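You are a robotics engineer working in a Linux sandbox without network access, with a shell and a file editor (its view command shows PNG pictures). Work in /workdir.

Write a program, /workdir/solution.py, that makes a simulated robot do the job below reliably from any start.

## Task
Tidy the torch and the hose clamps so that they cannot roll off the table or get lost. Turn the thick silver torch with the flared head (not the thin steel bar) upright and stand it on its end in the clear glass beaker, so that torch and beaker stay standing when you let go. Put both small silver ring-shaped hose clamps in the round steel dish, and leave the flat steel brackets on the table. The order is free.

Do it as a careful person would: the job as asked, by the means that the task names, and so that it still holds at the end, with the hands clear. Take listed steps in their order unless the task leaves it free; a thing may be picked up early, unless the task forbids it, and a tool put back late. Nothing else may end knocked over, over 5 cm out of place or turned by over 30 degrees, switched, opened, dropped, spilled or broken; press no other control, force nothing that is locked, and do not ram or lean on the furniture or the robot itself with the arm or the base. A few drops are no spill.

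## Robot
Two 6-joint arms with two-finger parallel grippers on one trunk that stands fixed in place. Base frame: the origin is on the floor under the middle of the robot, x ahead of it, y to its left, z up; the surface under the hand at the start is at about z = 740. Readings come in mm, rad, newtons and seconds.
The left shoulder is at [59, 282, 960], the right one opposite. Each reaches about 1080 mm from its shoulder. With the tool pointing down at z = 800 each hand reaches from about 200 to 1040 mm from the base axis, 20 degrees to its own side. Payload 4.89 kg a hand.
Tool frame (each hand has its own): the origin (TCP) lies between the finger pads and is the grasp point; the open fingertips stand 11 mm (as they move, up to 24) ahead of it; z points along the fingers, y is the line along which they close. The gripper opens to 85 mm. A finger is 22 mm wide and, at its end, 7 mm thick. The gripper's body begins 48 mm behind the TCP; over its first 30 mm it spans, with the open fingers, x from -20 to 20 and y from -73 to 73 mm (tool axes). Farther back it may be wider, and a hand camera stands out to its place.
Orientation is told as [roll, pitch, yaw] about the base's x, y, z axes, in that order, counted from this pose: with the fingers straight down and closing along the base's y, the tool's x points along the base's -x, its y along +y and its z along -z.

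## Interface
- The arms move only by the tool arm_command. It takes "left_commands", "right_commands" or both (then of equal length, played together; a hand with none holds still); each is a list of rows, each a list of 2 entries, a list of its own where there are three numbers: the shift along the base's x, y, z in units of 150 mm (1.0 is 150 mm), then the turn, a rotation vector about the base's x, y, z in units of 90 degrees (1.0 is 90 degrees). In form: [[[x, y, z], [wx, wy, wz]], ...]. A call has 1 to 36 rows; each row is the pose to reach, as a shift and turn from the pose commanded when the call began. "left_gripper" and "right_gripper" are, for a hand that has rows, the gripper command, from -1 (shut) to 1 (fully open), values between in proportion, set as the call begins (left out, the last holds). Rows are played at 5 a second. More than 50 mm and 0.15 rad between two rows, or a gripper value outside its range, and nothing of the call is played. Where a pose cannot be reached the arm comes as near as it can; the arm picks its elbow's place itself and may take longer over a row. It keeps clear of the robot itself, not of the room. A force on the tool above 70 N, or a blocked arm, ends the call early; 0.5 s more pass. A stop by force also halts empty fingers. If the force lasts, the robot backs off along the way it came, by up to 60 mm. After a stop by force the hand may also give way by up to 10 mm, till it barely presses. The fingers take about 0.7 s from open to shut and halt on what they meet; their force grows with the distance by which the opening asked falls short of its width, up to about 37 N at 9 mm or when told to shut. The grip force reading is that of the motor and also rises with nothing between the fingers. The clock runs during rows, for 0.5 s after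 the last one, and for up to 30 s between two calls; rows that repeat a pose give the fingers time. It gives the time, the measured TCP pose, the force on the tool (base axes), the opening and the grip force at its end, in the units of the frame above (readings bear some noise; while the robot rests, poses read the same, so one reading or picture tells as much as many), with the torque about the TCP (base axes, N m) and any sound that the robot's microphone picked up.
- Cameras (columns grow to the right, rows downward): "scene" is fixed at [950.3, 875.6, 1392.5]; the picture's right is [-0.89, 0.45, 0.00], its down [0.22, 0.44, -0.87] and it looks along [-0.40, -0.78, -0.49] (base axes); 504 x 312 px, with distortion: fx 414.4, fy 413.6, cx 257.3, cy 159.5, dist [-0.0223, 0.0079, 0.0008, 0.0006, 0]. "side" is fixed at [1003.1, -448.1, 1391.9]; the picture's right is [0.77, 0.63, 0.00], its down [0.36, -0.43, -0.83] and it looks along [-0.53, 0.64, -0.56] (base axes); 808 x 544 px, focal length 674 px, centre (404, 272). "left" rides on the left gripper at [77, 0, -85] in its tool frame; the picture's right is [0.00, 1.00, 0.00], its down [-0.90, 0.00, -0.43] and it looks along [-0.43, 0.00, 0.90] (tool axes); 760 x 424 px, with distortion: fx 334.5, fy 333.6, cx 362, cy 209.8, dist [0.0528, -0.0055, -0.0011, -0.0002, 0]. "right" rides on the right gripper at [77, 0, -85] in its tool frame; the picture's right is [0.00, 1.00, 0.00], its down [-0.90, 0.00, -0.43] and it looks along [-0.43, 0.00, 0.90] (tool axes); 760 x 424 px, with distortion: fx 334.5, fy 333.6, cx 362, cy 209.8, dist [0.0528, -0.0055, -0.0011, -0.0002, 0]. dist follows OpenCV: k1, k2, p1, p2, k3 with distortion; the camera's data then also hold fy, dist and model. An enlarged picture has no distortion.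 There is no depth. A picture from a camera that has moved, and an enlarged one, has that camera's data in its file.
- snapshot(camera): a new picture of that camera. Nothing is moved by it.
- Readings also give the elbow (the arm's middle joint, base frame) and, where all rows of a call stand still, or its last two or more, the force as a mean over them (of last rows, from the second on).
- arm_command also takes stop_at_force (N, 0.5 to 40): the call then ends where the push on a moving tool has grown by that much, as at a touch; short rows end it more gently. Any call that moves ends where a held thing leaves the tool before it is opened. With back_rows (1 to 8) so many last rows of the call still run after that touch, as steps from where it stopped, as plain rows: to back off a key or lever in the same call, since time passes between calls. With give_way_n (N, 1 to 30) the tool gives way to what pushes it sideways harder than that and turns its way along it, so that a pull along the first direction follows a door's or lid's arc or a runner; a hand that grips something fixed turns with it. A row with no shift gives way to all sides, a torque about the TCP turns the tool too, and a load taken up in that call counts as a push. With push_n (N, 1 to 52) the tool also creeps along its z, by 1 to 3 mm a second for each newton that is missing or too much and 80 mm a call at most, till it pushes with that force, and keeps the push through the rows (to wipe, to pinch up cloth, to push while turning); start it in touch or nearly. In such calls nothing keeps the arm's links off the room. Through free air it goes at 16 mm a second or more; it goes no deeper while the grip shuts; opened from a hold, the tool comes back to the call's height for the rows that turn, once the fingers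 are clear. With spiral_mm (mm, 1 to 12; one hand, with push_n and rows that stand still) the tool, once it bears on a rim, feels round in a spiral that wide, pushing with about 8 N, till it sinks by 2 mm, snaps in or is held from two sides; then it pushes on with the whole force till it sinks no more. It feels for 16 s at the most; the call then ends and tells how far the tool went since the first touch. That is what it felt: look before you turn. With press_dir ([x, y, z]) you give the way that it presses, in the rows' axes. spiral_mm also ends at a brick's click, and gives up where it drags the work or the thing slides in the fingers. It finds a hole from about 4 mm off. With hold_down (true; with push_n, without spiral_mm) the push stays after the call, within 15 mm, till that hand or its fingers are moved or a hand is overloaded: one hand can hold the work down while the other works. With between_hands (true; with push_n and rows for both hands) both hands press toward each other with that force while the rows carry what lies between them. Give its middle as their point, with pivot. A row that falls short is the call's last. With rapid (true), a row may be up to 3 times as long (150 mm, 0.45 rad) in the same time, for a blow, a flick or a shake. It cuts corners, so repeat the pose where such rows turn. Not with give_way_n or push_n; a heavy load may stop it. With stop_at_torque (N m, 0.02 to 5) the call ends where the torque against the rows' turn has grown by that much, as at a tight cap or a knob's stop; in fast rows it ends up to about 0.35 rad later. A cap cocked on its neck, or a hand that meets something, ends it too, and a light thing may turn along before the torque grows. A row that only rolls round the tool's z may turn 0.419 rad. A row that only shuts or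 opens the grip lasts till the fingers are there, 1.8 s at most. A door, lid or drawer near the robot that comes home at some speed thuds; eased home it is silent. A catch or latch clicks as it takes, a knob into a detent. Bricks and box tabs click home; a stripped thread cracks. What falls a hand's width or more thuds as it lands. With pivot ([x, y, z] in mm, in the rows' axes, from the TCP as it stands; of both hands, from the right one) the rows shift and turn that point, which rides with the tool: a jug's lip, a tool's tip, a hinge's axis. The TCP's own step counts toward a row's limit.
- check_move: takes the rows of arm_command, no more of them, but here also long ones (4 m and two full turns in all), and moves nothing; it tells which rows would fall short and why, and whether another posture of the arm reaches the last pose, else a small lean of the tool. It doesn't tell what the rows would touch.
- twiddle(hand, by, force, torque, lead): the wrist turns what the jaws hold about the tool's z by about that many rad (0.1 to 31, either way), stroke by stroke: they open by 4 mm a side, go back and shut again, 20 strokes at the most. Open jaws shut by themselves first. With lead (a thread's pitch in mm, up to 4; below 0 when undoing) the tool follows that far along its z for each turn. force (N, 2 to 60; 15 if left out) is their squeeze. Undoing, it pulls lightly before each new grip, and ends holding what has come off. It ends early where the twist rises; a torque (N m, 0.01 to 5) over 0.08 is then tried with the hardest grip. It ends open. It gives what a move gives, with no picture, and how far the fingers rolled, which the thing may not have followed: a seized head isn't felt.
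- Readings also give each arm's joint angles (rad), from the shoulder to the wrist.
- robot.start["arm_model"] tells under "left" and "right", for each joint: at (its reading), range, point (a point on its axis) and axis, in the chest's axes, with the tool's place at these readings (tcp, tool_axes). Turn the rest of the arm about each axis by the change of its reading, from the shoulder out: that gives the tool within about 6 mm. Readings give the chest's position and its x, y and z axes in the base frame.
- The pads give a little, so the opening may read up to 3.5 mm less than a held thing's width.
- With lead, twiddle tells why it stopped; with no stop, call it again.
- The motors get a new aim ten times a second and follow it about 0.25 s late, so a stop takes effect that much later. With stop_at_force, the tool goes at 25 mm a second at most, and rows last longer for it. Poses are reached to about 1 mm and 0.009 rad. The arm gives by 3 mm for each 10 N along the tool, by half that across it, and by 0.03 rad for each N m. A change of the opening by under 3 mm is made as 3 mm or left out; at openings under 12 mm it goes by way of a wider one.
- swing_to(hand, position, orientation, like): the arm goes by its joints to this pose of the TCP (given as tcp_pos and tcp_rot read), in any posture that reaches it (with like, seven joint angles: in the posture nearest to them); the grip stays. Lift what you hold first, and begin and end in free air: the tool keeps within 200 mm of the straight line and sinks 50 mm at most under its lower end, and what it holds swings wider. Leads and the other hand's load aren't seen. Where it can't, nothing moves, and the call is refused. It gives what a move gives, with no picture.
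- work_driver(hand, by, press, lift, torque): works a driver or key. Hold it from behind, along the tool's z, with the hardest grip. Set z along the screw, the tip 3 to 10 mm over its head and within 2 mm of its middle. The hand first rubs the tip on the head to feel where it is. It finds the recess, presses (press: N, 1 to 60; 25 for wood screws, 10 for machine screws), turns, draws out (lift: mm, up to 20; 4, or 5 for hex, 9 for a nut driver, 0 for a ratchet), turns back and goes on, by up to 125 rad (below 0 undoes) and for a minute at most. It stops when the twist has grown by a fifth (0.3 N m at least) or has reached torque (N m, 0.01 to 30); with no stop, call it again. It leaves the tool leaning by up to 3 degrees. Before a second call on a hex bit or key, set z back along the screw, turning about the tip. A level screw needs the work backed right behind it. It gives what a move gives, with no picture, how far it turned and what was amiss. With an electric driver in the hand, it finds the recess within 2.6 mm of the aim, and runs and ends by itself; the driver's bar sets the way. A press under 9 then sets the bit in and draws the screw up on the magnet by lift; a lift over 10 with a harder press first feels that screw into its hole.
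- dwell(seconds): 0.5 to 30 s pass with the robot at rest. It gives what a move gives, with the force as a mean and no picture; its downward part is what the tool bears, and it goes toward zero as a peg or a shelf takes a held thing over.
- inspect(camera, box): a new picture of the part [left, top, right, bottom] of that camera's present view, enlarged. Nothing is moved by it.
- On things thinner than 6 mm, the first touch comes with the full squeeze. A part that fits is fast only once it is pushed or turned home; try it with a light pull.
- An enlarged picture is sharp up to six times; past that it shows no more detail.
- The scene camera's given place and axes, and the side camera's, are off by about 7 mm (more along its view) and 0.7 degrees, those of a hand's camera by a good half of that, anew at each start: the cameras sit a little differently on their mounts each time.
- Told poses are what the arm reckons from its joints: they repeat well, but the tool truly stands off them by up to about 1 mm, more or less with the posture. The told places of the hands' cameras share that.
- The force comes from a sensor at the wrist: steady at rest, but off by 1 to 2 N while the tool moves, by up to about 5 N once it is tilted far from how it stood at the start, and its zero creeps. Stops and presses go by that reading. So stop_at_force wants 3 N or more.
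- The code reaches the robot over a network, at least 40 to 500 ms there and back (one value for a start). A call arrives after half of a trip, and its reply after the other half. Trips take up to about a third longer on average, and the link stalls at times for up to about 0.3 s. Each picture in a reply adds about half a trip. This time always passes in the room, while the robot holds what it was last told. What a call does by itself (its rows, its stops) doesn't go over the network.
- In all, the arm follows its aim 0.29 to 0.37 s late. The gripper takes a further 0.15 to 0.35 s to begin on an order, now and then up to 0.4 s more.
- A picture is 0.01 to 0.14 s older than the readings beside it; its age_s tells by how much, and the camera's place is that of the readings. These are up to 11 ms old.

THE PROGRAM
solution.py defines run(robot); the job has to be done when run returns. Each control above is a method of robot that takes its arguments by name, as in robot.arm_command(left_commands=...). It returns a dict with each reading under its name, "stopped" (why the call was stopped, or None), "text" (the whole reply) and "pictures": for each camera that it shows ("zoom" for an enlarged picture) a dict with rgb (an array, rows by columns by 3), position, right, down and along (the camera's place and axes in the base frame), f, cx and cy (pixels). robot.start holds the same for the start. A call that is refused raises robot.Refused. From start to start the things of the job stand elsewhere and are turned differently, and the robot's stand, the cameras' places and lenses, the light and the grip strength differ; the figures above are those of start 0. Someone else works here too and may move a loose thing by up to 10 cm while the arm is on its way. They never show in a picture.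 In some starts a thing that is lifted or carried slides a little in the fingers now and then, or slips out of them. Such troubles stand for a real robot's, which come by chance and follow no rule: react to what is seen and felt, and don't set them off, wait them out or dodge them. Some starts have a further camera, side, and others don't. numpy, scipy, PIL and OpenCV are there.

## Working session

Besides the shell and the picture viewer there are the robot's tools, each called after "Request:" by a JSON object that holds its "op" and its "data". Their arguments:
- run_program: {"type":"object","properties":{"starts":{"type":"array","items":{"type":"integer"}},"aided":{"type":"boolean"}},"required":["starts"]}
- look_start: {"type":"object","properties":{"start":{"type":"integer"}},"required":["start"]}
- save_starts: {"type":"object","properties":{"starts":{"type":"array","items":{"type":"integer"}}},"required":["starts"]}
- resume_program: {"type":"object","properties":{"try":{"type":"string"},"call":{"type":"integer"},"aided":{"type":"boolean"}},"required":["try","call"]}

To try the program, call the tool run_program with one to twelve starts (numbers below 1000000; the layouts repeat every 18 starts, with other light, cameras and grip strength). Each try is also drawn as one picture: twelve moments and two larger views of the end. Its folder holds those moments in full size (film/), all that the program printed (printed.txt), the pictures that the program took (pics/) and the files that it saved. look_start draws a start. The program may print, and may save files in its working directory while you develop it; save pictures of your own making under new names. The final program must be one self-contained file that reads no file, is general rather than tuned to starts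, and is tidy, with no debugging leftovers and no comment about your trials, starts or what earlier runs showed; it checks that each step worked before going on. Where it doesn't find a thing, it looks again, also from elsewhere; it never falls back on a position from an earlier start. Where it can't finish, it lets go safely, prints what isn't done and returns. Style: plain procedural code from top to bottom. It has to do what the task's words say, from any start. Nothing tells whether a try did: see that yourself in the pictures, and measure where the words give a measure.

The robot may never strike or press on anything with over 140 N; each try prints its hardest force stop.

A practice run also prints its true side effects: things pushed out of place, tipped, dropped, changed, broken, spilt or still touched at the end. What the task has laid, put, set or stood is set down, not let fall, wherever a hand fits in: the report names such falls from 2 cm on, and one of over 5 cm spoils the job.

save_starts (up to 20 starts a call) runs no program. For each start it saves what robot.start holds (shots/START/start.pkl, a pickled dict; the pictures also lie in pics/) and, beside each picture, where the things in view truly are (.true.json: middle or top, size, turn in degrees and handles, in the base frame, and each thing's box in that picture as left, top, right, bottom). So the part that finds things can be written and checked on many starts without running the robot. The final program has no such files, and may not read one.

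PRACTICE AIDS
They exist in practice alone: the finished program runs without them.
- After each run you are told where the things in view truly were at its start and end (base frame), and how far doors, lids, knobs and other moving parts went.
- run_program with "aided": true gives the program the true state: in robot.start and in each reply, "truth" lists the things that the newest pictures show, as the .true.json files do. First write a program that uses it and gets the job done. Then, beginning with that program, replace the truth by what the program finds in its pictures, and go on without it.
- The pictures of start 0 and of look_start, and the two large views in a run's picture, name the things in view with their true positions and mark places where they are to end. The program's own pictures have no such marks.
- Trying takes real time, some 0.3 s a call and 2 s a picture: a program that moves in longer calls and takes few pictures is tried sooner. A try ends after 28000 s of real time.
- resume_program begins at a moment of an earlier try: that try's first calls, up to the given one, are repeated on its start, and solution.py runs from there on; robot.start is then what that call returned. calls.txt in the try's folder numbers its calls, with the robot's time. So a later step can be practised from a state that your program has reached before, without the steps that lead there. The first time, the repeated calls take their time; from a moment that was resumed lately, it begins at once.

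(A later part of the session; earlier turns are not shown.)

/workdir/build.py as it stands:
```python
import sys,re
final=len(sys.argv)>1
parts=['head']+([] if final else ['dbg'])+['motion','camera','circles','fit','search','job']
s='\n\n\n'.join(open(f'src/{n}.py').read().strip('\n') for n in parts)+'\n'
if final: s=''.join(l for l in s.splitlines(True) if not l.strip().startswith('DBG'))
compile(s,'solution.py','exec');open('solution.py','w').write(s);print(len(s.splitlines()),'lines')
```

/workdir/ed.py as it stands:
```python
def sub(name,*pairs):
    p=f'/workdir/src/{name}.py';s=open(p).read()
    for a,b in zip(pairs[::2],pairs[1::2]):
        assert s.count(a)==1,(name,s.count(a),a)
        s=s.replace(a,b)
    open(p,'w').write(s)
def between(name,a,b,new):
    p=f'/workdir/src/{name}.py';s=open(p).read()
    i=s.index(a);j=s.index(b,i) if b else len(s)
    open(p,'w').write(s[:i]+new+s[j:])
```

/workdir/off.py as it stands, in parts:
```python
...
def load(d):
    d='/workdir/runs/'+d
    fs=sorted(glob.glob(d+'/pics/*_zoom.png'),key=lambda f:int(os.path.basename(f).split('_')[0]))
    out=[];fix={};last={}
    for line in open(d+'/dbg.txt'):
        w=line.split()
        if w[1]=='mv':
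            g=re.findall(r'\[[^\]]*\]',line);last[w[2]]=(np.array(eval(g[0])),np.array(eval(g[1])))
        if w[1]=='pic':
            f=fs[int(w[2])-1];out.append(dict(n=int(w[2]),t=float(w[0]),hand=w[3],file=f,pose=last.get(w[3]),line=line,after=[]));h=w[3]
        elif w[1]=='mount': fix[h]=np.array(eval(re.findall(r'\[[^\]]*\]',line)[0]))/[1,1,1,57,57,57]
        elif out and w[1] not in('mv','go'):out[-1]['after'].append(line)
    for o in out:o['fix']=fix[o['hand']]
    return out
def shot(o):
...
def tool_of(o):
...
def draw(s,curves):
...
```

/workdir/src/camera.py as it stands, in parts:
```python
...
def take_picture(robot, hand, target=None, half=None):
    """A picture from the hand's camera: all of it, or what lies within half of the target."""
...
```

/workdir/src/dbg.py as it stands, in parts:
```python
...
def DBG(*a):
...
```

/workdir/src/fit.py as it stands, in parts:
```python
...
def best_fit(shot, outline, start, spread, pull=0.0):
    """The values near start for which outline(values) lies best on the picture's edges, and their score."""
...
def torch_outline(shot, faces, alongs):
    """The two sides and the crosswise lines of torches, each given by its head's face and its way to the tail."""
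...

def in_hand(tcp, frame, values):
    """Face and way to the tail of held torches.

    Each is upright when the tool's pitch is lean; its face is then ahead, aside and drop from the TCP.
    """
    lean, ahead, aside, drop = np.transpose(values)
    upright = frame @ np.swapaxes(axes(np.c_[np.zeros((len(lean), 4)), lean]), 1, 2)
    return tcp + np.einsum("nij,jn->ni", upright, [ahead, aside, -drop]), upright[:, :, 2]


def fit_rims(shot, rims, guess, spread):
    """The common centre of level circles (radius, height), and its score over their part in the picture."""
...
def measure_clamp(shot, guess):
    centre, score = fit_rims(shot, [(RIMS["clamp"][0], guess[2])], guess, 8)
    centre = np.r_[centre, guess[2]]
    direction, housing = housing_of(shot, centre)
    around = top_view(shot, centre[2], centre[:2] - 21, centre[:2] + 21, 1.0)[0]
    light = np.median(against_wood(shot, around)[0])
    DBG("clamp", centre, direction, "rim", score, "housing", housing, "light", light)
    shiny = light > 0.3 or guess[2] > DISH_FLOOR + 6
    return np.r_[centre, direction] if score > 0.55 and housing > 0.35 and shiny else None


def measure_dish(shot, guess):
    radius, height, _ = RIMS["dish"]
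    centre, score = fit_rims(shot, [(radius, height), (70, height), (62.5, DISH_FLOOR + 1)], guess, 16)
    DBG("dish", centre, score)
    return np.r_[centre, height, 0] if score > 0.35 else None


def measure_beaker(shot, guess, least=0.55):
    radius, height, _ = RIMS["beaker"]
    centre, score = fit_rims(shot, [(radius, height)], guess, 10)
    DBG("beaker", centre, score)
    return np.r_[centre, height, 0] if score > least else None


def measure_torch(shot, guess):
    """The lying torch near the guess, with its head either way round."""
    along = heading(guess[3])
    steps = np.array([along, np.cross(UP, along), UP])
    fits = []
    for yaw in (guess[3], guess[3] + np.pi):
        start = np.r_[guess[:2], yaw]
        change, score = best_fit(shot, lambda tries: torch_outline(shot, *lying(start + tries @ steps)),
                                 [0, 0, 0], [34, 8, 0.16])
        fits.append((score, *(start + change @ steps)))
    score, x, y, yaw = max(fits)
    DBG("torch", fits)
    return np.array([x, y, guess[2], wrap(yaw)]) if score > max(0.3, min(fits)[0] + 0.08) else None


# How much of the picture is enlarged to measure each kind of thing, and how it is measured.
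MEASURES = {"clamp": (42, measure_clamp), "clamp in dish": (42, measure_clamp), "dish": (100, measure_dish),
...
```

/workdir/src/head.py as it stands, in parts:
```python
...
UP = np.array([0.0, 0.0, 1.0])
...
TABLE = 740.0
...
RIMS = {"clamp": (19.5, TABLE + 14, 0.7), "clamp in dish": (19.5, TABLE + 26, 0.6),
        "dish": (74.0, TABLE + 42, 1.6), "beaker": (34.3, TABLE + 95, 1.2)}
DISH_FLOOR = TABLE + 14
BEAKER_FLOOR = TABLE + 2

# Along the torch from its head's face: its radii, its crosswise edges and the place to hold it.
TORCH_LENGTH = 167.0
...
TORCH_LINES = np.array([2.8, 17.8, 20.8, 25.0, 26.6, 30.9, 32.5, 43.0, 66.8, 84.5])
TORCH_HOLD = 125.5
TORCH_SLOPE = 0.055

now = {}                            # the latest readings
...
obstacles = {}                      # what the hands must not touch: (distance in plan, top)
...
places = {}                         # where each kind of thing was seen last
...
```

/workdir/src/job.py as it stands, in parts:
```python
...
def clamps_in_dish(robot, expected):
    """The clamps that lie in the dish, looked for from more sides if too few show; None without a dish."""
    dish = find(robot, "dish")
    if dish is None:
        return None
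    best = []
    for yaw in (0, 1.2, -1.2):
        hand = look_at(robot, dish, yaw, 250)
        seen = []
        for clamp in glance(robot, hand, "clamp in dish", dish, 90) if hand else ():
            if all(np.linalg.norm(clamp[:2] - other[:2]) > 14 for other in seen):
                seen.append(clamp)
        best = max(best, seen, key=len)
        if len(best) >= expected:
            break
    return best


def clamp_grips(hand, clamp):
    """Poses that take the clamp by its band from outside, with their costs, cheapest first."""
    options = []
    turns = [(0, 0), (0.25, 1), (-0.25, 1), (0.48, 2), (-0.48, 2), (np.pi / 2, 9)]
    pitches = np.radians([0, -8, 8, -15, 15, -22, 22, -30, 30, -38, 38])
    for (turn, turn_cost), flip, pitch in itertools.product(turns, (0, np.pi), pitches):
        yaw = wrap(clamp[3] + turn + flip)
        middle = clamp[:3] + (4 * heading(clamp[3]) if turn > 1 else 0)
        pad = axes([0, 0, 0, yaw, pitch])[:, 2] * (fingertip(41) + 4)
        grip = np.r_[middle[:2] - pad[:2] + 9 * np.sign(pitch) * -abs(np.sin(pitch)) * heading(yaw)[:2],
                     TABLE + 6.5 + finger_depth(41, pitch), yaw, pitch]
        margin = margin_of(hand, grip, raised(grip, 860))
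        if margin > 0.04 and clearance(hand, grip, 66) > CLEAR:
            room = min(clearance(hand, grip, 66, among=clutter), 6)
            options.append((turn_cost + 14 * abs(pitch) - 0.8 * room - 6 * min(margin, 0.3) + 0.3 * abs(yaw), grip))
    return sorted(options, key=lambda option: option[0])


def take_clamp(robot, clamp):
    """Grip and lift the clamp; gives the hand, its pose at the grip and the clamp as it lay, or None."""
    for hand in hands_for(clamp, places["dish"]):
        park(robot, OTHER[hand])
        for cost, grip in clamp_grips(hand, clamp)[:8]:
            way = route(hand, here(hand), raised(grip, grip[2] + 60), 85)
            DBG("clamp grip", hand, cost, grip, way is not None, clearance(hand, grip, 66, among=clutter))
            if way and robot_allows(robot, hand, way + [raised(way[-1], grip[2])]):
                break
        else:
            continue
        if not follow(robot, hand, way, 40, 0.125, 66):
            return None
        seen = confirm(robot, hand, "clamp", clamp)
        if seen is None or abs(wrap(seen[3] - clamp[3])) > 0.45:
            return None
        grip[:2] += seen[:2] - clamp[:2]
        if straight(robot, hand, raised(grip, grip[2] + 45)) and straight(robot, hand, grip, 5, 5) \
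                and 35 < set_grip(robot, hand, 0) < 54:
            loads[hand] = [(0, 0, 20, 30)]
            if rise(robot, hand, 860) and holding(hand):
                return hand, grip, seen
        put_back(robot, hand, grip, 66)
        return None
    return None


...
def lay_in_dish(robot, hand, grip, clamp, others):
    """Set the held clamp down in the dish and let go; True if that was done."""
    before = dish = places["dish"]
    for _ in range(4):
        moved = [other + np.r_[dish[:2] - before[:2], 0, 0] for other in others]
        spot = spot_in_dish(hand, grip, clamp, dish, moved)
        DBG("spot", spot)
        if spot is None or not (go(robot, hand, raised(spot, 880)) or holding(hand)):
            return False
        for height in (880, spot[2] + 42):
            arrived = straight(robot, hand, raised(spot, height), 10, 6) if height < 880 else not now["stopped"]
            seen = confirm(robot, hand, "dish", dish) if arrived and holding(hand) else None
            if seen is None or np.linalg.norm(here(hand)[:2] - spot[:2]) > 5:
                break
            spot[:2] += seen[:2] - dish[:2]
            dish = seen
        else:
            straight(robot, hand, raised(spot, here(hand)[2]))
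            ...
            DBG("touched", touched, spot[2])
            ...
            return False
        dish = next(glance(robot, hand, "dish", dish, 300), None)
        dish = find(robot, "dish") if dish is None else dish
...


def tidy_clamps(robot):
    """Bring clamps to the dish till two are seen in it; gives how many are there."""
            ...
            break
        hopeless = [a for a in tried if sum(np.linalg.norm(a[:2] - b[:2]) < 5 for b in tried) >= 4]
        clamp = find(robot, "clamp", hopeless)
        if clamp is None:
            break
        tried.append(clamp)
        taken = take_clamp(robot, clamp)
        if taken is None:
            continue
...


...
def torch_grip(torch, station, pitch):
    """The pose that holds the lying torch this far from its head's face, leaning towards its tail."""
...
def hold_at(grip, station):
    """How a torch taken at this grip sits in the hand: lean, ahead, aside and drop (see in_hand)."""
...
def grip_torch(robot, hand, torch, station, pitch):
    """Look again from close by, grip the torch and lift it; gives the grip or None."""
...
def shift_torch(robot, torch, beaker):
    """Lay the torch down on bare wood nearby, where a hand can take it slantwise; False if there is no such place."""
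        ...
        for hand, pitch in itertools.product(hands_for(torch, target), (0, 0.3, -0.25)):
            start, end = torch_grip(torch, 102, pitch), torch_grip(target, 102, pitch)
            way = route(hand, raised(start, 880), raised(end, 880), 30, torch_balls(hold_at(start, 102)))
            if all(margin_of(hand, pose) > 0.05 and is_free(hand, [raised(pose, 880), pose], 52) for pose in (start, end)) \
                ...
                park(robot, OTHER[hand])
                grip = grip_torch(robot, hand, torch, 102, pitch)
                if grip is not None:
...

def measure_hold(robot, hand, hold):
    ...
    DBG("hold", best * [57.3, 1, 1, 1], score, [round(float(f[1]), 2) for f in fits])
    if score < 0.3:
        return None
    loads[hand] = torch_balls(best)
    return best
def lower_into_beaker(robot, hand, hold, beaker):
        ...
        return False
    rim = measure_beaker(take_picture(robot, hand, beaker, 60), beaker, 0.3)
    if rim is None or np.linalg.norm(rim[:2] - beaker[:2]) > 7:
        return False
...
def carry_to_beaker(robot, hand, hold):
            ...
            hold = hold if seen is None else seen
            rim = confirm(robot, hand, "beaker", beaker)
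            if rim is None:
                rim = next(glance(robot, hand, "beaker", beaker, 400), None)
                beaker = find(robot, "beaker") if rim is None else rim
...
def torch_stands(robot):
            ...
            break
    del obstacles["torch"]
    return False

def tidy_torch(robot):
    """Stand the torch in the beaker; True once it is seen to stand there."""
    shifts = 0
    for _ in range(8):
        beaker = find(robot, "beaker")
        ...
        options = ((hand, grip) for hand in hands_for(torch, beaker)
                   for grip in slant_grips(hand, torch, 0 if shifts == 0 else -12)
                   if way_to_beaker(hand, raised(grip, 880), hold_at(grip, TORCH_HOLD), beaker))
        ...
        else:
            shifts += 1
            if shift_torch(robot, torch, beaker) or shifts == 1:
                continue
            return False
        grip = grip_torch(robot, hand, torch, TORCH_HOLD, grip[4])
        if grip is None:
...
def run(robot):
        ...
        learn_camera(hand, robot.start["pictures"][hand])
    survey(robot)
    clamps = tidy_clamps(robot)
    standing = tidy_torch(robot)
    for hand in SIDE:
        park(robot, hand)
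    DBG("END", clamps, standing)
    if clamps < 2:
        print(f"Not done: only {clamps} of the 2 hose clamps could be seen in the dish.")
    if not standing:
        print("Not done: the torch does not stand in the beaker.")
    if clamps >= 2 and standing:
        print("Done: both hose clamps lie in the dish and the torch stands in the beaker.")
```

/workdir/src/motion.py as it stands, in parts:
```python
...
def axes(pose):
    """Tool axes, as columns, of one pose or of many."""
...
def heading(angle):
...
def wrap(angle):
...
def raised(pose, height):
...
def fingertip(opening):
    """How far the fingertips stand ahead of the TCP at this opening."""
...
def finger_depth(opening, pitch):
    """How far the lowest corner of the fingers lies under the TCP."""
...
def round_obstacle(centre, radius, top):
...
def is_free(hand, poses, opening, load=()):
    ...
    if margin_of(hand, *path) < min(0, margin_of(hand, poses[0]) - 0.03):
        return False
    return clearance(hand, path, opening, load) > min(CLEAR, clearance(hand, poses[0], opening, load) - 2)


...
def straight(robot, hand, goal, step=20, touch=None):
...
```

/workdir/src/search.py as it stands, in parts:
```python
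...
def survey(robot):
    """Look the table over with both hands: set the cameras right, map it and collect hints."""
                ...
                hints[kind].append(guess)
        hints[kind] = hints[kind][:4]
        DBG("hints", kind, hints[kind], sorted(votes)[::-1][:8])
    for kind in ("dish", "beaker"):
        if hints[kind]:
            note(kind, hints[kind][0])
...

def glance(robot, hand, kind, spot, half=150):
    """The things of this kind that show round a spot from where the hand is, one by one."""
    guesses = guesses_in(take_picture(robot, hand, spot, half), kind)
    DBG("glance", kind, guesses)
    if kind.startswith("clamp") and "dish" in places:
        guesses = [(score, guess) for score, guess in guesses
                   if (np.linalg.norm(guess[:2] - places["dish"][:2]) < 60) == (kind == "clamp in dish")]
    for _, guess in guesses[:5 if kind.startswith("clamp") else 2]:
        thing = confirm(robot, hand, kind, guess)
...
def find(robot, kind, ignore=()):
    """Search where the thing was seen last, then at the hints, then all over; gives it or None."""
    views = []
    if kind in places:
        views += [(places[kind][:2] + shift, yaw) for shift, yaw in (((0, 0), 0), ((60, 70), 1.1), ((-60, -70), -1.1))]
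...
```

```bash
cd /workdir && awk '$1+0>215' runs/006_start116/dbg.txt | cut -c1-220 | tail -40; echo; grep -E 'hold|touched|beaker \[' runs/006_start111/dbg.txt | cut -c1-200
```

```text
219.1   mv left [566.4, 22.32, 766.49, -1.98, 0.79] [566.7, 22.3, 766.1] F [-0.6, 0.7, 0.9] o 52.6  
223.0   mv left [566.7, 22.5, 765.6, -1.97, 0.78] [566.7, 22.5, 765.6] F [0.0, 0.5, -1.0] o 29.9  
226.2   mv left [566.7, 22.5, 880.0, -1.97, 0.78] [567.0, 22.1, 880.8] F [-0.4, 0.8, -1.7] o 29.9  
226.2   pic 41 left [593.0, 85.0, 874.0] 
226.2 hold [-48.9, 10.99, 0.5, 125.53] 0.44 [0.22, 0.43, 0.44, 0.43, 0.34, 0.29, 0.29, 0.19, 0.2]
226.2 check every row is in reach
232.5   mv left [570.57, -48.98, 980.53, -1.75, 0.24] [570.6, -49.2, 980.6] F [0.3, 0.7, -2.0] o 29.9  
236.3   mv left [577.7, -191.14, 980.53, -1.31, -0.85] [577.4, -191.1, 980.0] F [-0.3, -2.0, -4.1] o 29.9  
236.3   pic 42 left [580.0, -202.0, 912.0] 
236.3 hold [-48.1, 10.52, -0.33, 125.57] 0.43 [0.26, 0.4, 0.43, 0.43, 0.35, 0.32, 0.2, 0.18, 0.19]
236.3   pic 43 left [526.0, -304.0, 835.0, 0.0] 
236.3 beaker [525.48, -305.1] 0.84
242.4   mv left [523.05, -294.85, 980.57, -1.31, -0.84] [522.9, -294.3, 981.0] F [0.5, -2.0, -3.9] o 29.9  
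242.4   pic 44 left [525.0, -305.0, 913.0] 
242.4 hold [-49.79, 13.37, -0.01, 125.75] 0.43 [0.27, 0.43, 0.43, 0.41, 0.36, 0.31, 0.2, 0.17, 0.17]
246.0   mv left [522.01, -292.18, 980.75, -1.31, -0.87] [522.6, -292.7, 981.0] F [0.1, -2.5, -3.9] o 29.9  
246.0   pic 45 left [526.0, -306.0, 913.0] 
246.0 hold [-49.09, 12.12, -0.1, 126.37] 0.43 [0.24, 0.41, 0.43, 0.42, 0.34, 0.29, 0.17, 0.16, 0.16]
249.6   mv left [522.21, -292.78, 975.06, -1.31, -0.86] [521.6, -292.8, 975.1] F [-0.1, -2.2, -3.9] o 29.9  
253.8   mv left [522.21, -292.78, 931.06, -1.31, -0.86] [522.3, -292.8, 930.5] F [0.3, -2.0, -3.6] o 29.9  
253.8   pic 46 left [525.0, -305.0, 835.0, 0.0] 
253.8 beaker [525.59, -304.96] 0.55
258.0   mv left [522.3, -292.8, 883.06, -1.3, -0.86] [522.7, -292.8, 883.4] F [-0.4, -2.3, -3.4] o 29.9  
260.9   mv left [522.3, -292.8, 852.06, -1.3, -0.86] [522.4, -292.8, 868.4] F [-0.1, -2.7, -1.2] o 29.9 stopped in row 10 (left hand): the force on the tool changed by as much as was asked; the  
260.9 touched 868.4 868.06
263.7   mv left [522.4, -292.8, 868.4, -1.31, -0.86] [522.4, -292.8, 868.4] F [-0.2, -2.4, -1.7] o 50.4  
266.9   mv left [502.84, -220.39, 913.4, -1.31, -0.86] [503.2, -220.8, 913.2] F [-0.1, -2.2, -2.4] o 50.4  
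266.9 go left [430.0, 470.0, 1090.0, 0.0, 0.0] 3
270.9   mv left [478.8, 9.47, 1090.0, -0.87, -0.58] [478.0, 9.7, 1090.4] F [0.6, -1.3, -1.8] o 85.3  
274.7   mv left [430.0, 470.0, 1090.0, 0.0, 0.0] [430.5, 470.2, 1089.4] F [0.1, -0.1, -0.1] o 85.3  
274.7 go right [425.05, -304.24, 924.12, -0.0, -0.65] NO ROUTE
274.7 go right [438.93, -254.14, 924.12, -0.53, -0.65] 3
279.1   mv right [438.93, -254.14, 924.12, -0.53, -0.65] [438.5, -254.2, 923.9] F [-2.5, -0.8, -0.3] o 85.3  
279.1   pic 47 right [525.0, -305.0, 835.0, 0.0] 
279.1 beaker [524.88, -303.91] 0.63
279.1   pic 48 right [525.0, -305.0, 825.0, 0.0] 
279.1 stands 0.48
279.1 go right [430.0, -470.0, 1090.0, 0.0, 0.0] 3
285.0   mv right [430.0, -470.0, 1090.0, 0.0, 0.0] [429.9, -470.7, 1090.3] F [-0.4, -0.5, -0.6] o 85.3  
285.0 END 2 True

48.7 hints beaker [[590.0, -283.3, 835.0, 0.0], [736.4, -305.12, 835.0, 0.0], [788.17, -321.93, 835.0, 0.0], [734.0, -392.5, 835.0, 0.0]] [1.909999966621399, 1.909999966621399, 1.909999966621399, 1.90
98.7 touched 782.6 778.91
145.1 touched 778.7 778.91
164.4 glance beaker [[0.8700000047683716, [589.78, -286.11, 835.0, 0.0]], [0.44999998807907104, [742.18, -337.71, 835.0, 0.0]]]
164.4 beaker [589.38, -284.78] 0.87
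199.8 glance beaker [[0.8799999952316284, [588.68, -285.36, 835.0, 0.0]], [0.4300000071525574, [741.08, -338.16, 835.0, 0.0]]]
199.8 beaker [588.98, -284.83] 0.88
222.9 hold [-49.97, 14.54, -0.07, 126.42] 0.33 [0.15, 0.33, 0.33, 0.32, 0.27, 0.24, 0.2, 0.11, 0.13]
232.2 hold [-50.68, 15.39, -0.04, 125.99] 0.41 [0.21, 0.41, 0.41, 0.38, 0.28, 0.25, 0.19, 0.17, 0.11]
232.2 beaker [589.6, -283.44] 0.83
237.2 hold [-50.7, 15.67, -0.18, 125.57] 0.4 [0.21, 0.4, 0.4, 0.39, 0.3, 0.28, 0.17, 0.13, 0.15]
244.1 beaker [589.76, -283.27] 0.62
250.1 touched 867.8 867.78
257.7 beaker [590.73, -285.57] 0.69
```

```bash
cd /workdir && awk '$1+0>160' runs/006_start111/dbg.txt | cut -c1-200 | grep -vE ' go | check ' | head -60; cat > t_hold2.py <<'E'
from off import *
import re
ims=[]
for run in sys.argv[1:]:
    for o in load(run):
        a=[l for l in o['after'] if ' hold [' in l]
        if not a: continue
        h=np.array(eval(re.findall(r'\[[^\]]*\]',a[0])[0]))/[57.3,1,1,1]
        s=shot(o);tcp,fr=tool_of(o)
        im=draw(s,torch_outline(s,*in_hand(tcp,fr,h[None])))
        cv2.putText(im,run[4:]+' '+a[0][:52],(5,25),0,0.7,(255,255,0),2);ims.append(cv2.resize(im,(608,338)))
while len(ims)%3: ims.append(ims[0]*0)
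cv2.imwrite('v/a.png',np.vstack([np.hstack(ims[i:i+3]) for i in range(0,len(ims),3)])[:,:,::-1])
E
python t_hold2.py 006_start111 006_start116
```

```text
161.8   mv left [430.0, 470.0, 1090.0, -0.0, 0.0] [430.3, 469.6, 1089.6] F [0.4, -1.0, 0.0] o 84.8  
164.4   mv right [557.82, -282.5, 1055.44, -0.0, 0.15] [558.0, -282.4, 1055.5] F [-0.1, -0.6, 0.5] o 85.1  
164.4   pic 36 right [590.0, -283.0, 835.0] 
164.4 glance beaker [[0.8700000047683716, [589.78, -286.11, 835.0, 0.0]], [0.44999998807907104, [742.18, -337.71, 835.0, 0.0]]]
164.4   pic 37 right [590.0, -286.0, 835.0, 0.0] 
164.4 beaker [589.38, -284.78] 0.87
167.0   mv right [434.23, -163.2, 980.44, -0.0, 0.15] [433.5, -163.2, 980.2] F [1.1, -1.1, 0.0] o 85.1  
167.0   pic 38 right [466.0, -164.0, 760.0] 
167.0 glance torch [[0.96, [458.18, -163.57, 760.0, 2.75]], [0.67, [490.18, 40.43, 760.0, 0.0]]]
167.0   pic 39 right [458.0, -164.0, 760.0, 3.0] 
167.0 torch [[0.25, 430.8, -151.38, 2.78], [0.53, 459.03, -162.38, 5.91]]
167.0 torch grip right [419.96, -146.97, 766.49, 2.77, 0.79] True 45.38
172.0   mv right [424.67, -152.62, 980.2, 1.8, 0.57] [424.8, -152.8, 980.0] F [-1.4, 1.2, 1.3] o 52.5  
176.0   mv right [419.96, -146.97, 846.49, 2.77, 0.79] [420.1, -147.0, 846.3] F [-1.1, 3.3, 1.4] o 52.0  
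176.0   pic 40 right [459.0, -162.0, 760.0, -0.0] 
176.0 torch [[0.53, 458.6, -162.43, -0.38], [0.23, 434.12, -152.49, 2.76]]
177.6   mv right [419.54, -146.99, 826.49, 2.77, 0.79] [419.9, -147.1, 827.1] F [-0.9, 2.6, 0.7] o 52.0  
181.6   mv right [419.54, -146.99, 766.49, 2.77, 0.79] [419.4, -147.1, 766.7] F [-1.5, 2.8, 1.5] o 52.0  
184.3   mv right [419.4, -147.0, 766.2, 2.77, 0.79] [419.4, -147.0, 766.2] F [-0.8, 2.8, 2.1] o 30.1  
187.0   mv right [419.4, -147.0, 880.0, 2.77, 0.79] [419.6, -146.9, 880.3] F [-0.9, 3.4, 1.2] o 0.0 stopped in row 11 (right hand): the held thing left the tool; the commanded pose is now th 
189.9   mv right [419.6, -146.9, 880.3, 2.77, 0.79] [419.6, -146.9, 880.3] F [-0.6, 3.3, 1.2] o 52.5  
191.7   mv right [419.6, -146.9, 900.0, 2.77, 0.79] [419.4, -147.0, 900.0] F [-0.6, 3.1, 1.3] o 52.5  
195.8   mv right [473.32, -200.6, 1055.44, 1.68, 0.54] [473.0, -200.6, 1055.5] F [-1.0, 1.8, 1.1] o 85.1  
199.8   mv right [557.2, -283.99, 1055.44, 0.0, 0.15] [558.0, -283.8, 1055.1] F [0.4, -0.3, 0.1] o 85.1  
199.8   pic 41 right [589.0, -285.0, 835.0] 
199.8 glance beaker [[0.8799999952316284, [588.68, -285.36, 835.0, 0.0]], [0.4300000071525574, [741.08, -338.16, 835.0, 0.0]]]
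199.8   pic 42 right [589.0, -285.0, 835.0, 0.0] 
199.8 beaker [588.98, -284.83] 0.88
202.5   mv right [426.42, -161.63, 980.44, 0.0, 0.15] [425.9, -161.9, 980.3] F [1.5, -0.1, -0.2] o 85.1  
202.5   pic 43 right [459.0, -162.0, 760.0] 
202.5 glance torch [[0.88, [401.3, -144.19, 760.0, 2.49]], [0.66, [489.3, 39.81, 760.0, 0.0]]]
202.5   pic 44 right [401.0, -144.0, 760.0, 2.0] 
202.5 torch [[0.22, 373.17, -123.88, 2.33], [0.4, 394.46, -139.07, 5.65]]
202.5 torch grip right [360.49, -114.37, 766.49, 2.51, 0.79] True 45.38
207.2   mv right [382.29, -130.21, 980.3, 1.68, 0.57] [382.5, -130.1, 980.2] F [-0.8, 1.7, 1.3] o 52.5  
211.0   mv right [360.49, -114.37, 846.49, 2.51, 0.79] [360.6, -113.9, 846.8] F [-2.0, 2.7, 2.0] o 52.5  
211.0   pic 45 right [394.0, -139.0, 760.0, -1.0] 
211.0 torch [[0.5, 393.95, -138.68, -0.63], [0.2, 375.1, -120.88, 2.36]]
213.2   mv right [360.11, -113.79, 826.49, 2.51, 0.79] [360.2, -114.1, 826.7] F [-1.4, 2.7, 2.1] o 52.5  
217.2   mv right [360.11, -113.79, 766.49, 2.51, 0.79] [360.2, -114.0, 766.8] F [-1.6, 2.3, 1.0] o 52.5  
220.0   mv right [360.2, -114.0, 766.8, 2.5, 0.78] [360.2, -114.0, 766.8] F [-1.7, 2.7, 1.5] o 30.1  
222.9   mv right [360.2, -114.0, 880.0, 2.5, 0.78] [359.5, -113.5, 879.3] F [-1.4, 2.2, -0.6] o 30.1  
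222.9   pic 46 right [414.0, -154.0, 873.0] 
222.9 hold [-49.97, 14.54, -0.07, 126.42] 0.33 [0.15, 0.33, 0.33, 0.32, 0.27, 0.24, 0.2, 0.11, 0.13]
228.7   mv right [418.8, -209.57, 981.42, 2.28, 0.23] [419.4, -209.7, 982.0] F [-0.7, 0.8, -0.6] o 30.1  
232.2   mv right [537.4, -401.7, 981.42, 1.83, -0.87] [537.1, -401.8, 981.4] F [3.3, -1.3, -3.2] o 30.1  
232.2   pic 47 right [533.0, -388.0, 913.0] 
232.2 hold [-50.68, 15.39, -0.04, 125.99] 0.41 [0.21, 0.41, 0.41, 0.38, 0.28, 0.25, 0.19, 0.17, 0.11]
232.2   pic 48 right [589.0, -285.0, 835.0, 0.0] 
232.2 beaker [589.6, -283.44] 0.83
237.2   mv right [593.63, -298.3, 980.99, 1.84, -0.88] [593.6, -298.5, 980.6] F [2.9, -2.5, -3.6] o 30.1  
237.2   pic 49 right [589.0, -284.0, 913.0] 
237.2 hold [-50.7, 15.67, -0.18, 125.57] 0.4 [0.21, 0.4, 0.4, 0.39, 0.3, 0.28, 0.17, 0.13, 0.15]
240.1   mv right [593.59, -298.45, 974.78, 1.84, -0.88] [593.6, -298.4, 974.3] F [3.0, -0.8, -2.8] o 30.1  
244.1   mv right [593.59, -298.45, 930.78, 1.84, -0.88] [593.8, -298.9, 931.2] F [3.2, -0.8, -2.5] o 30.1  
244.1   pic 50 right [590.0, -283.0, 835.0, 0.0] 
244.1 beaker [589.76, -283.27] 0.62
247.6   mv right [593.8, -298.9, 882.78, 1.84, -0.88] [593.3, -298.6, 883.2] F [2.1, -1.7, -2.1] o 30.1  
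250.1   mv right [593.8, -298.9, 851.78, 1.84, -0.88] [594.1, -298.9, 867.8] F [2.4, -0.6, -0.5] o 30.1 stopped in row 9 (right hand): the force on the tool changed by as much as was asked; the  
250.1 touched 867.8 867.78
```

View /workdir/v/a.png

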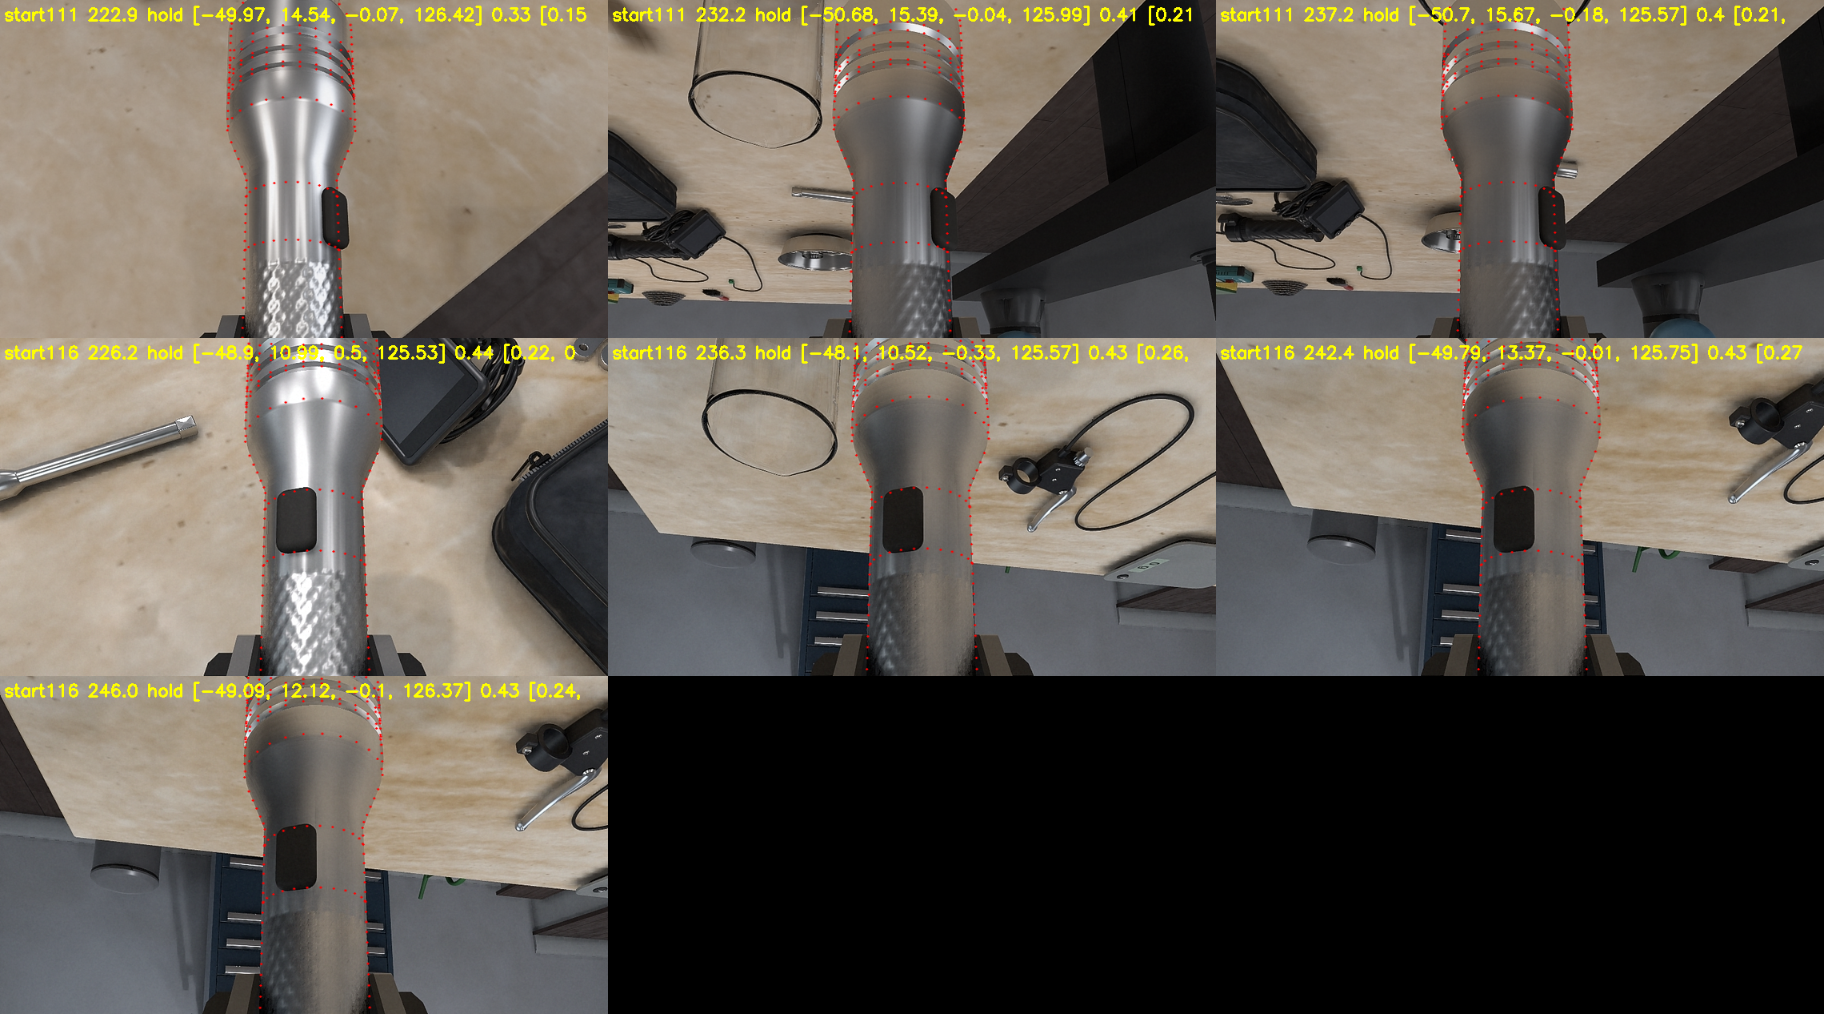

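```bash
cd /workdir && cat > t_false.py <<'E'
from off import *
import re
res={}
rng=np.random.default_rng(1)
for run in sys.argv[1:]:
    for o in load(run):
        a=[l for l in o['after'] if re.match(r'\S+ (dish|beaker) \[',l)]
        if not a: continue
        kind=a[0].split()[1];c=np.array(eval(re.findall(r'\[[^\]]*\]',a[0])[0]));sc=float(a[0].split()[-1])
        z=o['pose'][1][2]
        if sc<0.5 and kind=='beaker':continue
        stage=(kind,int(z//40*40), round(o['pose'][0][4],0))
        s=shot(o)
        r,h,_=RIMS[kind]
        rims=[(r,h),(70,h),(62.5,DISH_FLOOR+1)] if kind=='dish' else [(r,h)]
        for d in (25,40,70):
            g=c+d*heading(rng.uniform(0,6.3))[:2]
            cc,score=fit_rims(s,rims,g,16 if kind=='dish' else 10)
            if np.linalg.norm(cc-c)>4: res.setdefault(stage,[[],[]])[1].append(round(float(score),2))
        res.setdefault(stage,[[],[]])[0].append(sc)
for k in sorted(res): print(k,'true',min(res[k][0]),max(res[k][0]),'false',sorted(res[k][1])[::-1][:8])
E
time python t_false.py 005_start1 005_start2 005_start4 006_start108 006_start109 006_start110 006_start111 006_start112 006_start113 006_start115 006_start116
```

```text
('beaker', 920, np.float64(-1.0)) true 0.54 0.69 false [0.33, 0.3, 0.29, 0.28, 0.28, 0.28, 0.27, 0.27]
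('beaker', 960, np.float64(-1.0)) true 0.72 0.86 false [0.37, 0.32, 0.3, 0.29, 0.25, 0.23, 0.21, 0.21]
('beaker', 1040, np.float64(0.0)) true 0.85 0.93 false [0.26, 0.23, 0.21, 0.19, 0.18, 0.18, 0.18, 0.18]
('dish', 800, np.float64(0.0)) true 0.37 0.61 false [0.27, 0.24, 0.22, 0.22, 0.19, 0.19, 0.19, 0.19]
('dish', 840, np.float64(0.0)) true 0.54 0.8 false [0.37, 0.25, 0.24, 0.22, 0.21, 0.2, 0.2, 0.19]
('dish', 880, np.float64(0.0)) true 0.56 0.69 false [0.41, 0.27, 0.23, 0.2, 0.2, 0.2, 0.18, 0.18]
('dish', 1000, np.float64(0.0)) true 0.72 0.79 false [0.46, 0.39, 0.31, 0.29, 0.29, 0.28, 0.28, 0.28]
real	0m57.459s
user	0m54.748s
sys	0m2.617s
```

```bash
cd /workdir && cp -r src src_v1 && cat > e1.py <<'E'
from ed import *
sub('fit',
'''def in_hand(tcp''','''def standing(values):
    """Face and way to the tail of torches that stand on the beaker's floor at x, y."""
    return np.c_[values, np.full(len(values), BEAKER_FLOOR)], np.tile(UP, (len(values), 1))


def in_hand(tcp''',
'''    return np.r_[centre, direction] if score > 0.55 and housing > 0.35 and shiny else None''',
'''    return np.r_[centre, direction], score if housing > 0.35 and shiny else 0''',
'''    return np.r_[centre, height, 0] if score > 0.35 else None''','''    return np.r_[centre, height, 0], score''',
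'''def measure_beaker(shot, guess, least=0.55):''','''def measure_beaker(shot, guess):''',
'''    return np.r_[centre, height, 0] if score > least else None''','''    return np.r_[centre, height, 0], score''',
'''    return np.array([x, y, guess[2], wrap(yaw)]) if score > max(0.3, min(fits)[0] + 0.08) else None''',
'''    return np.array([x, y, guess[2], wrap(yaw)]), score if score > min(fits)[0] + 0.08 else 0''')
between('fit','# How much of the picture is enlarged',None,
'''# For each kind of thing: how much of the picture is enlarged, how it is measured, and the score that it needs.
MEASURES = {"clamp": (42, measure_clamp, 0.6), "clamp in dish": (42, measure_clamp, 0.6),
            "dish": (100, measure_dish, 0.52), "beaker": (60, measure_beaker, 0.68),
            "torch": (125, measure_torch, 0.3)}
''')
between('search','''    for kind in ("dish", "beaker"):
        if hints''','def glance','''

def confirm(robot, hand, kind, guess, least=None):
    """Measure a thing from where the hand is; None if it is not at the guess.

    Where the hand hides part of a thing that is already known, a lower score is given as least.
    """
    half, measure, needed = MEASURES[kind]
    thing, score = measure(take_picture(robot, hand, guess, half), guess)
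    if score < (least or needed):
        return None
    places[kind] = thing
    if kind in ("dish", "beaker"):
        radius, height, _ = RIMS[kind]
        obstacles[kind] = round_obstacle(thing, radius + 4, height + 1)
    return thing


''')
sub('search','''    DBG("glance", kind, guesses)
''','''    DBG("glance", kind, guesses)
    guesses = [guess for _, guess in guesses if np.linalg.norm(guess[:2] - spot[:2]) < 2 * half]
''','''[(score, guess) for score, guess in guesses
                   if (np''','''[guess for guess in guesses
                   if (np''','for _, guess in guesses[:5','for guess in guesses[:5',
'hints[kind][:4]','hints[kind][:5]')
sub('job',
'def clamp_grips(hand, clamp):\n    """Poses that take the clamp by its band from outside, with their costs, cheapest first."""',
'def clamp_grips(hand, clamp, failures):\n    """Poses that take the clamp by its band from outside, cheapest first; each failure favours another turn."""',
'''    turns = [(0, 0), (0.25, 1), (-0.25, 1), (0.48, 2), (-0.48, 2), (np.pi / 2, 9)]
''','''    turns = {0: 0, 0.25: 1, -0.25: 1, 0.48: 2, -0.48: 2, np.pi / 2: 9}
    if failures:
        turns[(0.48, -0.48, np.pi / 2)[failures - 1]] = -10
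''',
'itertools.product(turns, (0','itertools.product(turns.items(), (0',
'''        pad = axes([0, 0, 0, yaw, pitch])[:, 2] * (fingertip(41) + 4)
        grip = np.r_[middle[:2] - pad[:2] + 9 * np.sign(pitch) * -abs(np.sin(pitch)) * heading(yaw)[:2],
                     TABLE + 6.5 + finger_depth(41, pitch), yaw, pitch]
''','''        pads = axes([0, 0, 0, yaw, pitch])[:, 2] * (fingertip(41) + 4) + 9 * np.sin(pitch) * heading(yaw)
        grip = np.r_[middle[:2] - pads[:2], TABLE + 6.5 + finger_depth(41, pitch), yaw, pitch]
''',
'''0.3 * abs(yaw), grip))
    return sorted(options, key=lambda option: option[0])''','''0.3 * abs(yaw), grip))
    return [grip for _, grip in sorted(options, key=lambda option: option[0])]''',
'def take_clamp(robot, clamp):','def take_clamp(robot, clamp, failures):',
'for cost, grip in clamp_grips(hand, clamp)[:8]','for grip in clamp_grips(hand, clamp, failures)[:8]',
'"clamp grip", hand, cost, grip','"clamp grip", hand, grip',
'''        for height in (880, spot[2] + 42):
            arrived = straight(robot, hand, raised(spot, height), 10, 6) if height < 880 else not now["stopped"]
            seen = confirm(robot, hand, "dish", dish) if''','''        for height, least in ((880, 0.45), (spot[2] + 42, 0.3)):
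            arrived = straight(robot, hand, raised(spot, height), 10, 6) if height < 880 else not now["stopped"]
            seen = confirm(robot, hand, "dish", dish, least) if''',
'glance(robot, hand, "dish", dish, 300)','glance(robot, hand, "dish", dish, 200)',
'''        hopeless = [a for a in tried if sum(np.linalg.norm(a[:2] - b[:2]) < 5 for b in tried) >= 4]
        clamp = find(robot, "clamp", hopeless)
        if clamp is None:
            break
        tried.append(clamp)
        taken = take_clamp(robot, clamp)
''','''        clamp = find(robot, "clamp", [other for other in tried if count_near(other, tried) > 3])
        if clamp is None:
            break
        taken = take_clamp(robot, clamp, min(count_near(clamp, tried), 3))
        tried.append(clamp)
''',
'def tidy_clamps(robot):','''def count_near(thing, others):
    return sum(np.linalg.norm(thing[:2] - other[:2]) < 5 for other in others)


def tidy_clamps(robot):''',
'torch_grip(torch, 102, pitch), torch_grip(target, 102, pitch)','torch_grip(torch, TORCH_WAIST, pitch), torch_grip(target, TORCH_WAIST, pitch)',
'hold_at(start, 102)','hold_at(start, TORCH_WAIST)','grip_torch(robot, hand, torch, 102, pitch)','grip_torch(robot, hand, torch, TORCH_WAIST, pitch)',
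'    if score < 0.3:\n        return None\n    loads','    if score < 0.25:\n        return None\n    loads',
'measure_beaker(take_picture(robot, hand, beaker, 60), beaker, 0.3)\n','confirm(robot, hand, "beaker", beaker, 0.36)\n',
'rim = confirm(robot, hand, "beaker", beaker)\n','rim = confirm(robot, hand, "beaker", beaker, 0.55)\n',
'glance(robot, hand, "beaker", beaker, 400)','glance(robot, hand, "beaker", beaker, 170)',
'''            if confirm(robot, hand, "beaker", beaker) is None and \\
                    measure_beaker(take_picture(robot, hand, beaker, 60), beaker, 0.33) is None:
                continue
            shot = take_picture(robot, hand, beaker - [0, 0, 10, 0], 100)
            upright = lambda xy: torch_outline(shot, np.c_[xy, np.full(len(xy), BEAKER_FLOOR)], np.tile(UP, (len(xy), 1)))
            score = best_fit(shot, upright, places["beaker"][:2], [13, 13])[1]
''','''            rim = confirm(robot, hand, "beaker", beaker, 0.4)
            if rim is None:
                continue
            shot = take_picture(robot, hand, rim - [0, 0, 10, 0], 100)
            _, score = best_fit(shot, lambda tries: torch_outline(shot, *standing(tries)), rim[:2], [13, 13])
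''',
'''    del obstacles["torch"]
''','',
'''    shifts = 0
    for _ in range(8):''','''    shifts = 0
    for _ in range(14):''',
'''            return False
        options = (''','''            return False
        obstacles.pop("torch", None)
        options = (''',
'0 if shifts == 0 else -12','0 if shifts < 3 else -12',
'''            shifts += 1
            if shift_torch(robot, torch, beaker) or shifts == 1:
                continue
            return False
''','''            if shift_torch(robot, torch, beaker):
                shifts += 1
            elif shifts < 3:
                shifts = 3
            else:
                return False
            continue
''',
'''    survey(robot)
    clamps = tidy_clamps(robot)
    standing = tidy_torch(robot)''','''    survey(robot)
    find(robot, "beaker")
    clamps = tidy_clamps(robot)
    upright = tidy_torch(robot)''',
'DBG("END", clamps, standing)','DBG("END", clamps, upright)','if not standing:','if not upright:','and standing:','and upright:')
sub('head','and the place to hold it.','and the places to hold it.','TORCH_HOLD = 125.5\n','TORCH_HOLD = 125.5\nTORCH_WAIST = 106.0\n')
E
python e1.py && python build.py && for d in runs/006*; do grep -E '^\S+ clamp \[' $d/dbg.txt | awk '{printf "%.2f/%.2f ", $8,$10}'; echo; done
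```

```text
1221 lines
0.86/0.65 0.90/0.72 0.90/0.63 0.52/0.71 0.88/0.63 0.83/0.66 0.84/0.55 0.77/0.66 0.88/0.59 0.90/0.63 
0.88/0.63 0.88/0.72 0.88/0.61 0.47/0.48 0.86/0.59 0.77/0.65 0.86/0.61 0.82/0.62 
0.90/0.63 0.91/0.72 0.88/0.68 0.91/0.73 0.88/0.55 0.76/0.51 0.78/0.65 0.87/0.58 0.88/0.57 
0.87/0.63 0.90/0.72 0.89/0.61 0.50/0.51 0.86/0.59 0.80/0.64 0.90/0.61 0.86/0.63 
0.82/0.55 0.84/0.63 0.87/0.63 0.49/0.65 0.70/0.62 0.66/0.64 0.88/0.62 0.85/0.63 
0.88/0.62 0.89/0.72 0.84/0.62 0.84/0.62 0.75/0.67 0.89/0.58 0.83/0.64 
0.83/0.68 0.89/0.72 0.89/0.65 0.77/0.64 0.89/0.65 0.55/0.40 0.84/0.62 0.80/0.69 0.90/0.63 0.84/0.64 0.54/0.41 
0.25/0.29 0.80/0.67 0.92/0.71 0.88/0.62 0.48/0.65 0.85/0.60 0.81/0.65 0.89/0.62 0.84/0.65 0.49/0.66 
0.23/0.26 0.86/0.65 0.89/0.73 0.91/0.61 0.87/0.62 0.82/0.65 0.88/0.60 0.91/0.61 
```

```bash
cd /workdir && cat > e2.py <<'E'
from ed import *
sub('job',
'looked for from more sides if too few show; None','judged from three sides unless as many show as expected; None',
'    best = []\n    for yaw in (0, 1.2','    views = []\n    for yaw in (0, 1.2',
'''        best = max(best, seen, key=len)
        if len(best) >= expected:
            break
    return best
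''','''        if len(seen) == expected:
            return seen
        views.append(seen)
    return sorted(views, key=len)[1]
''',
'confirm(robot, hand, "clamp", clamp)','confirm(robot, hand, "clamp", clamp, 0.52)')
E
python e2.py && python build.py
```

```text
1221 lines
```

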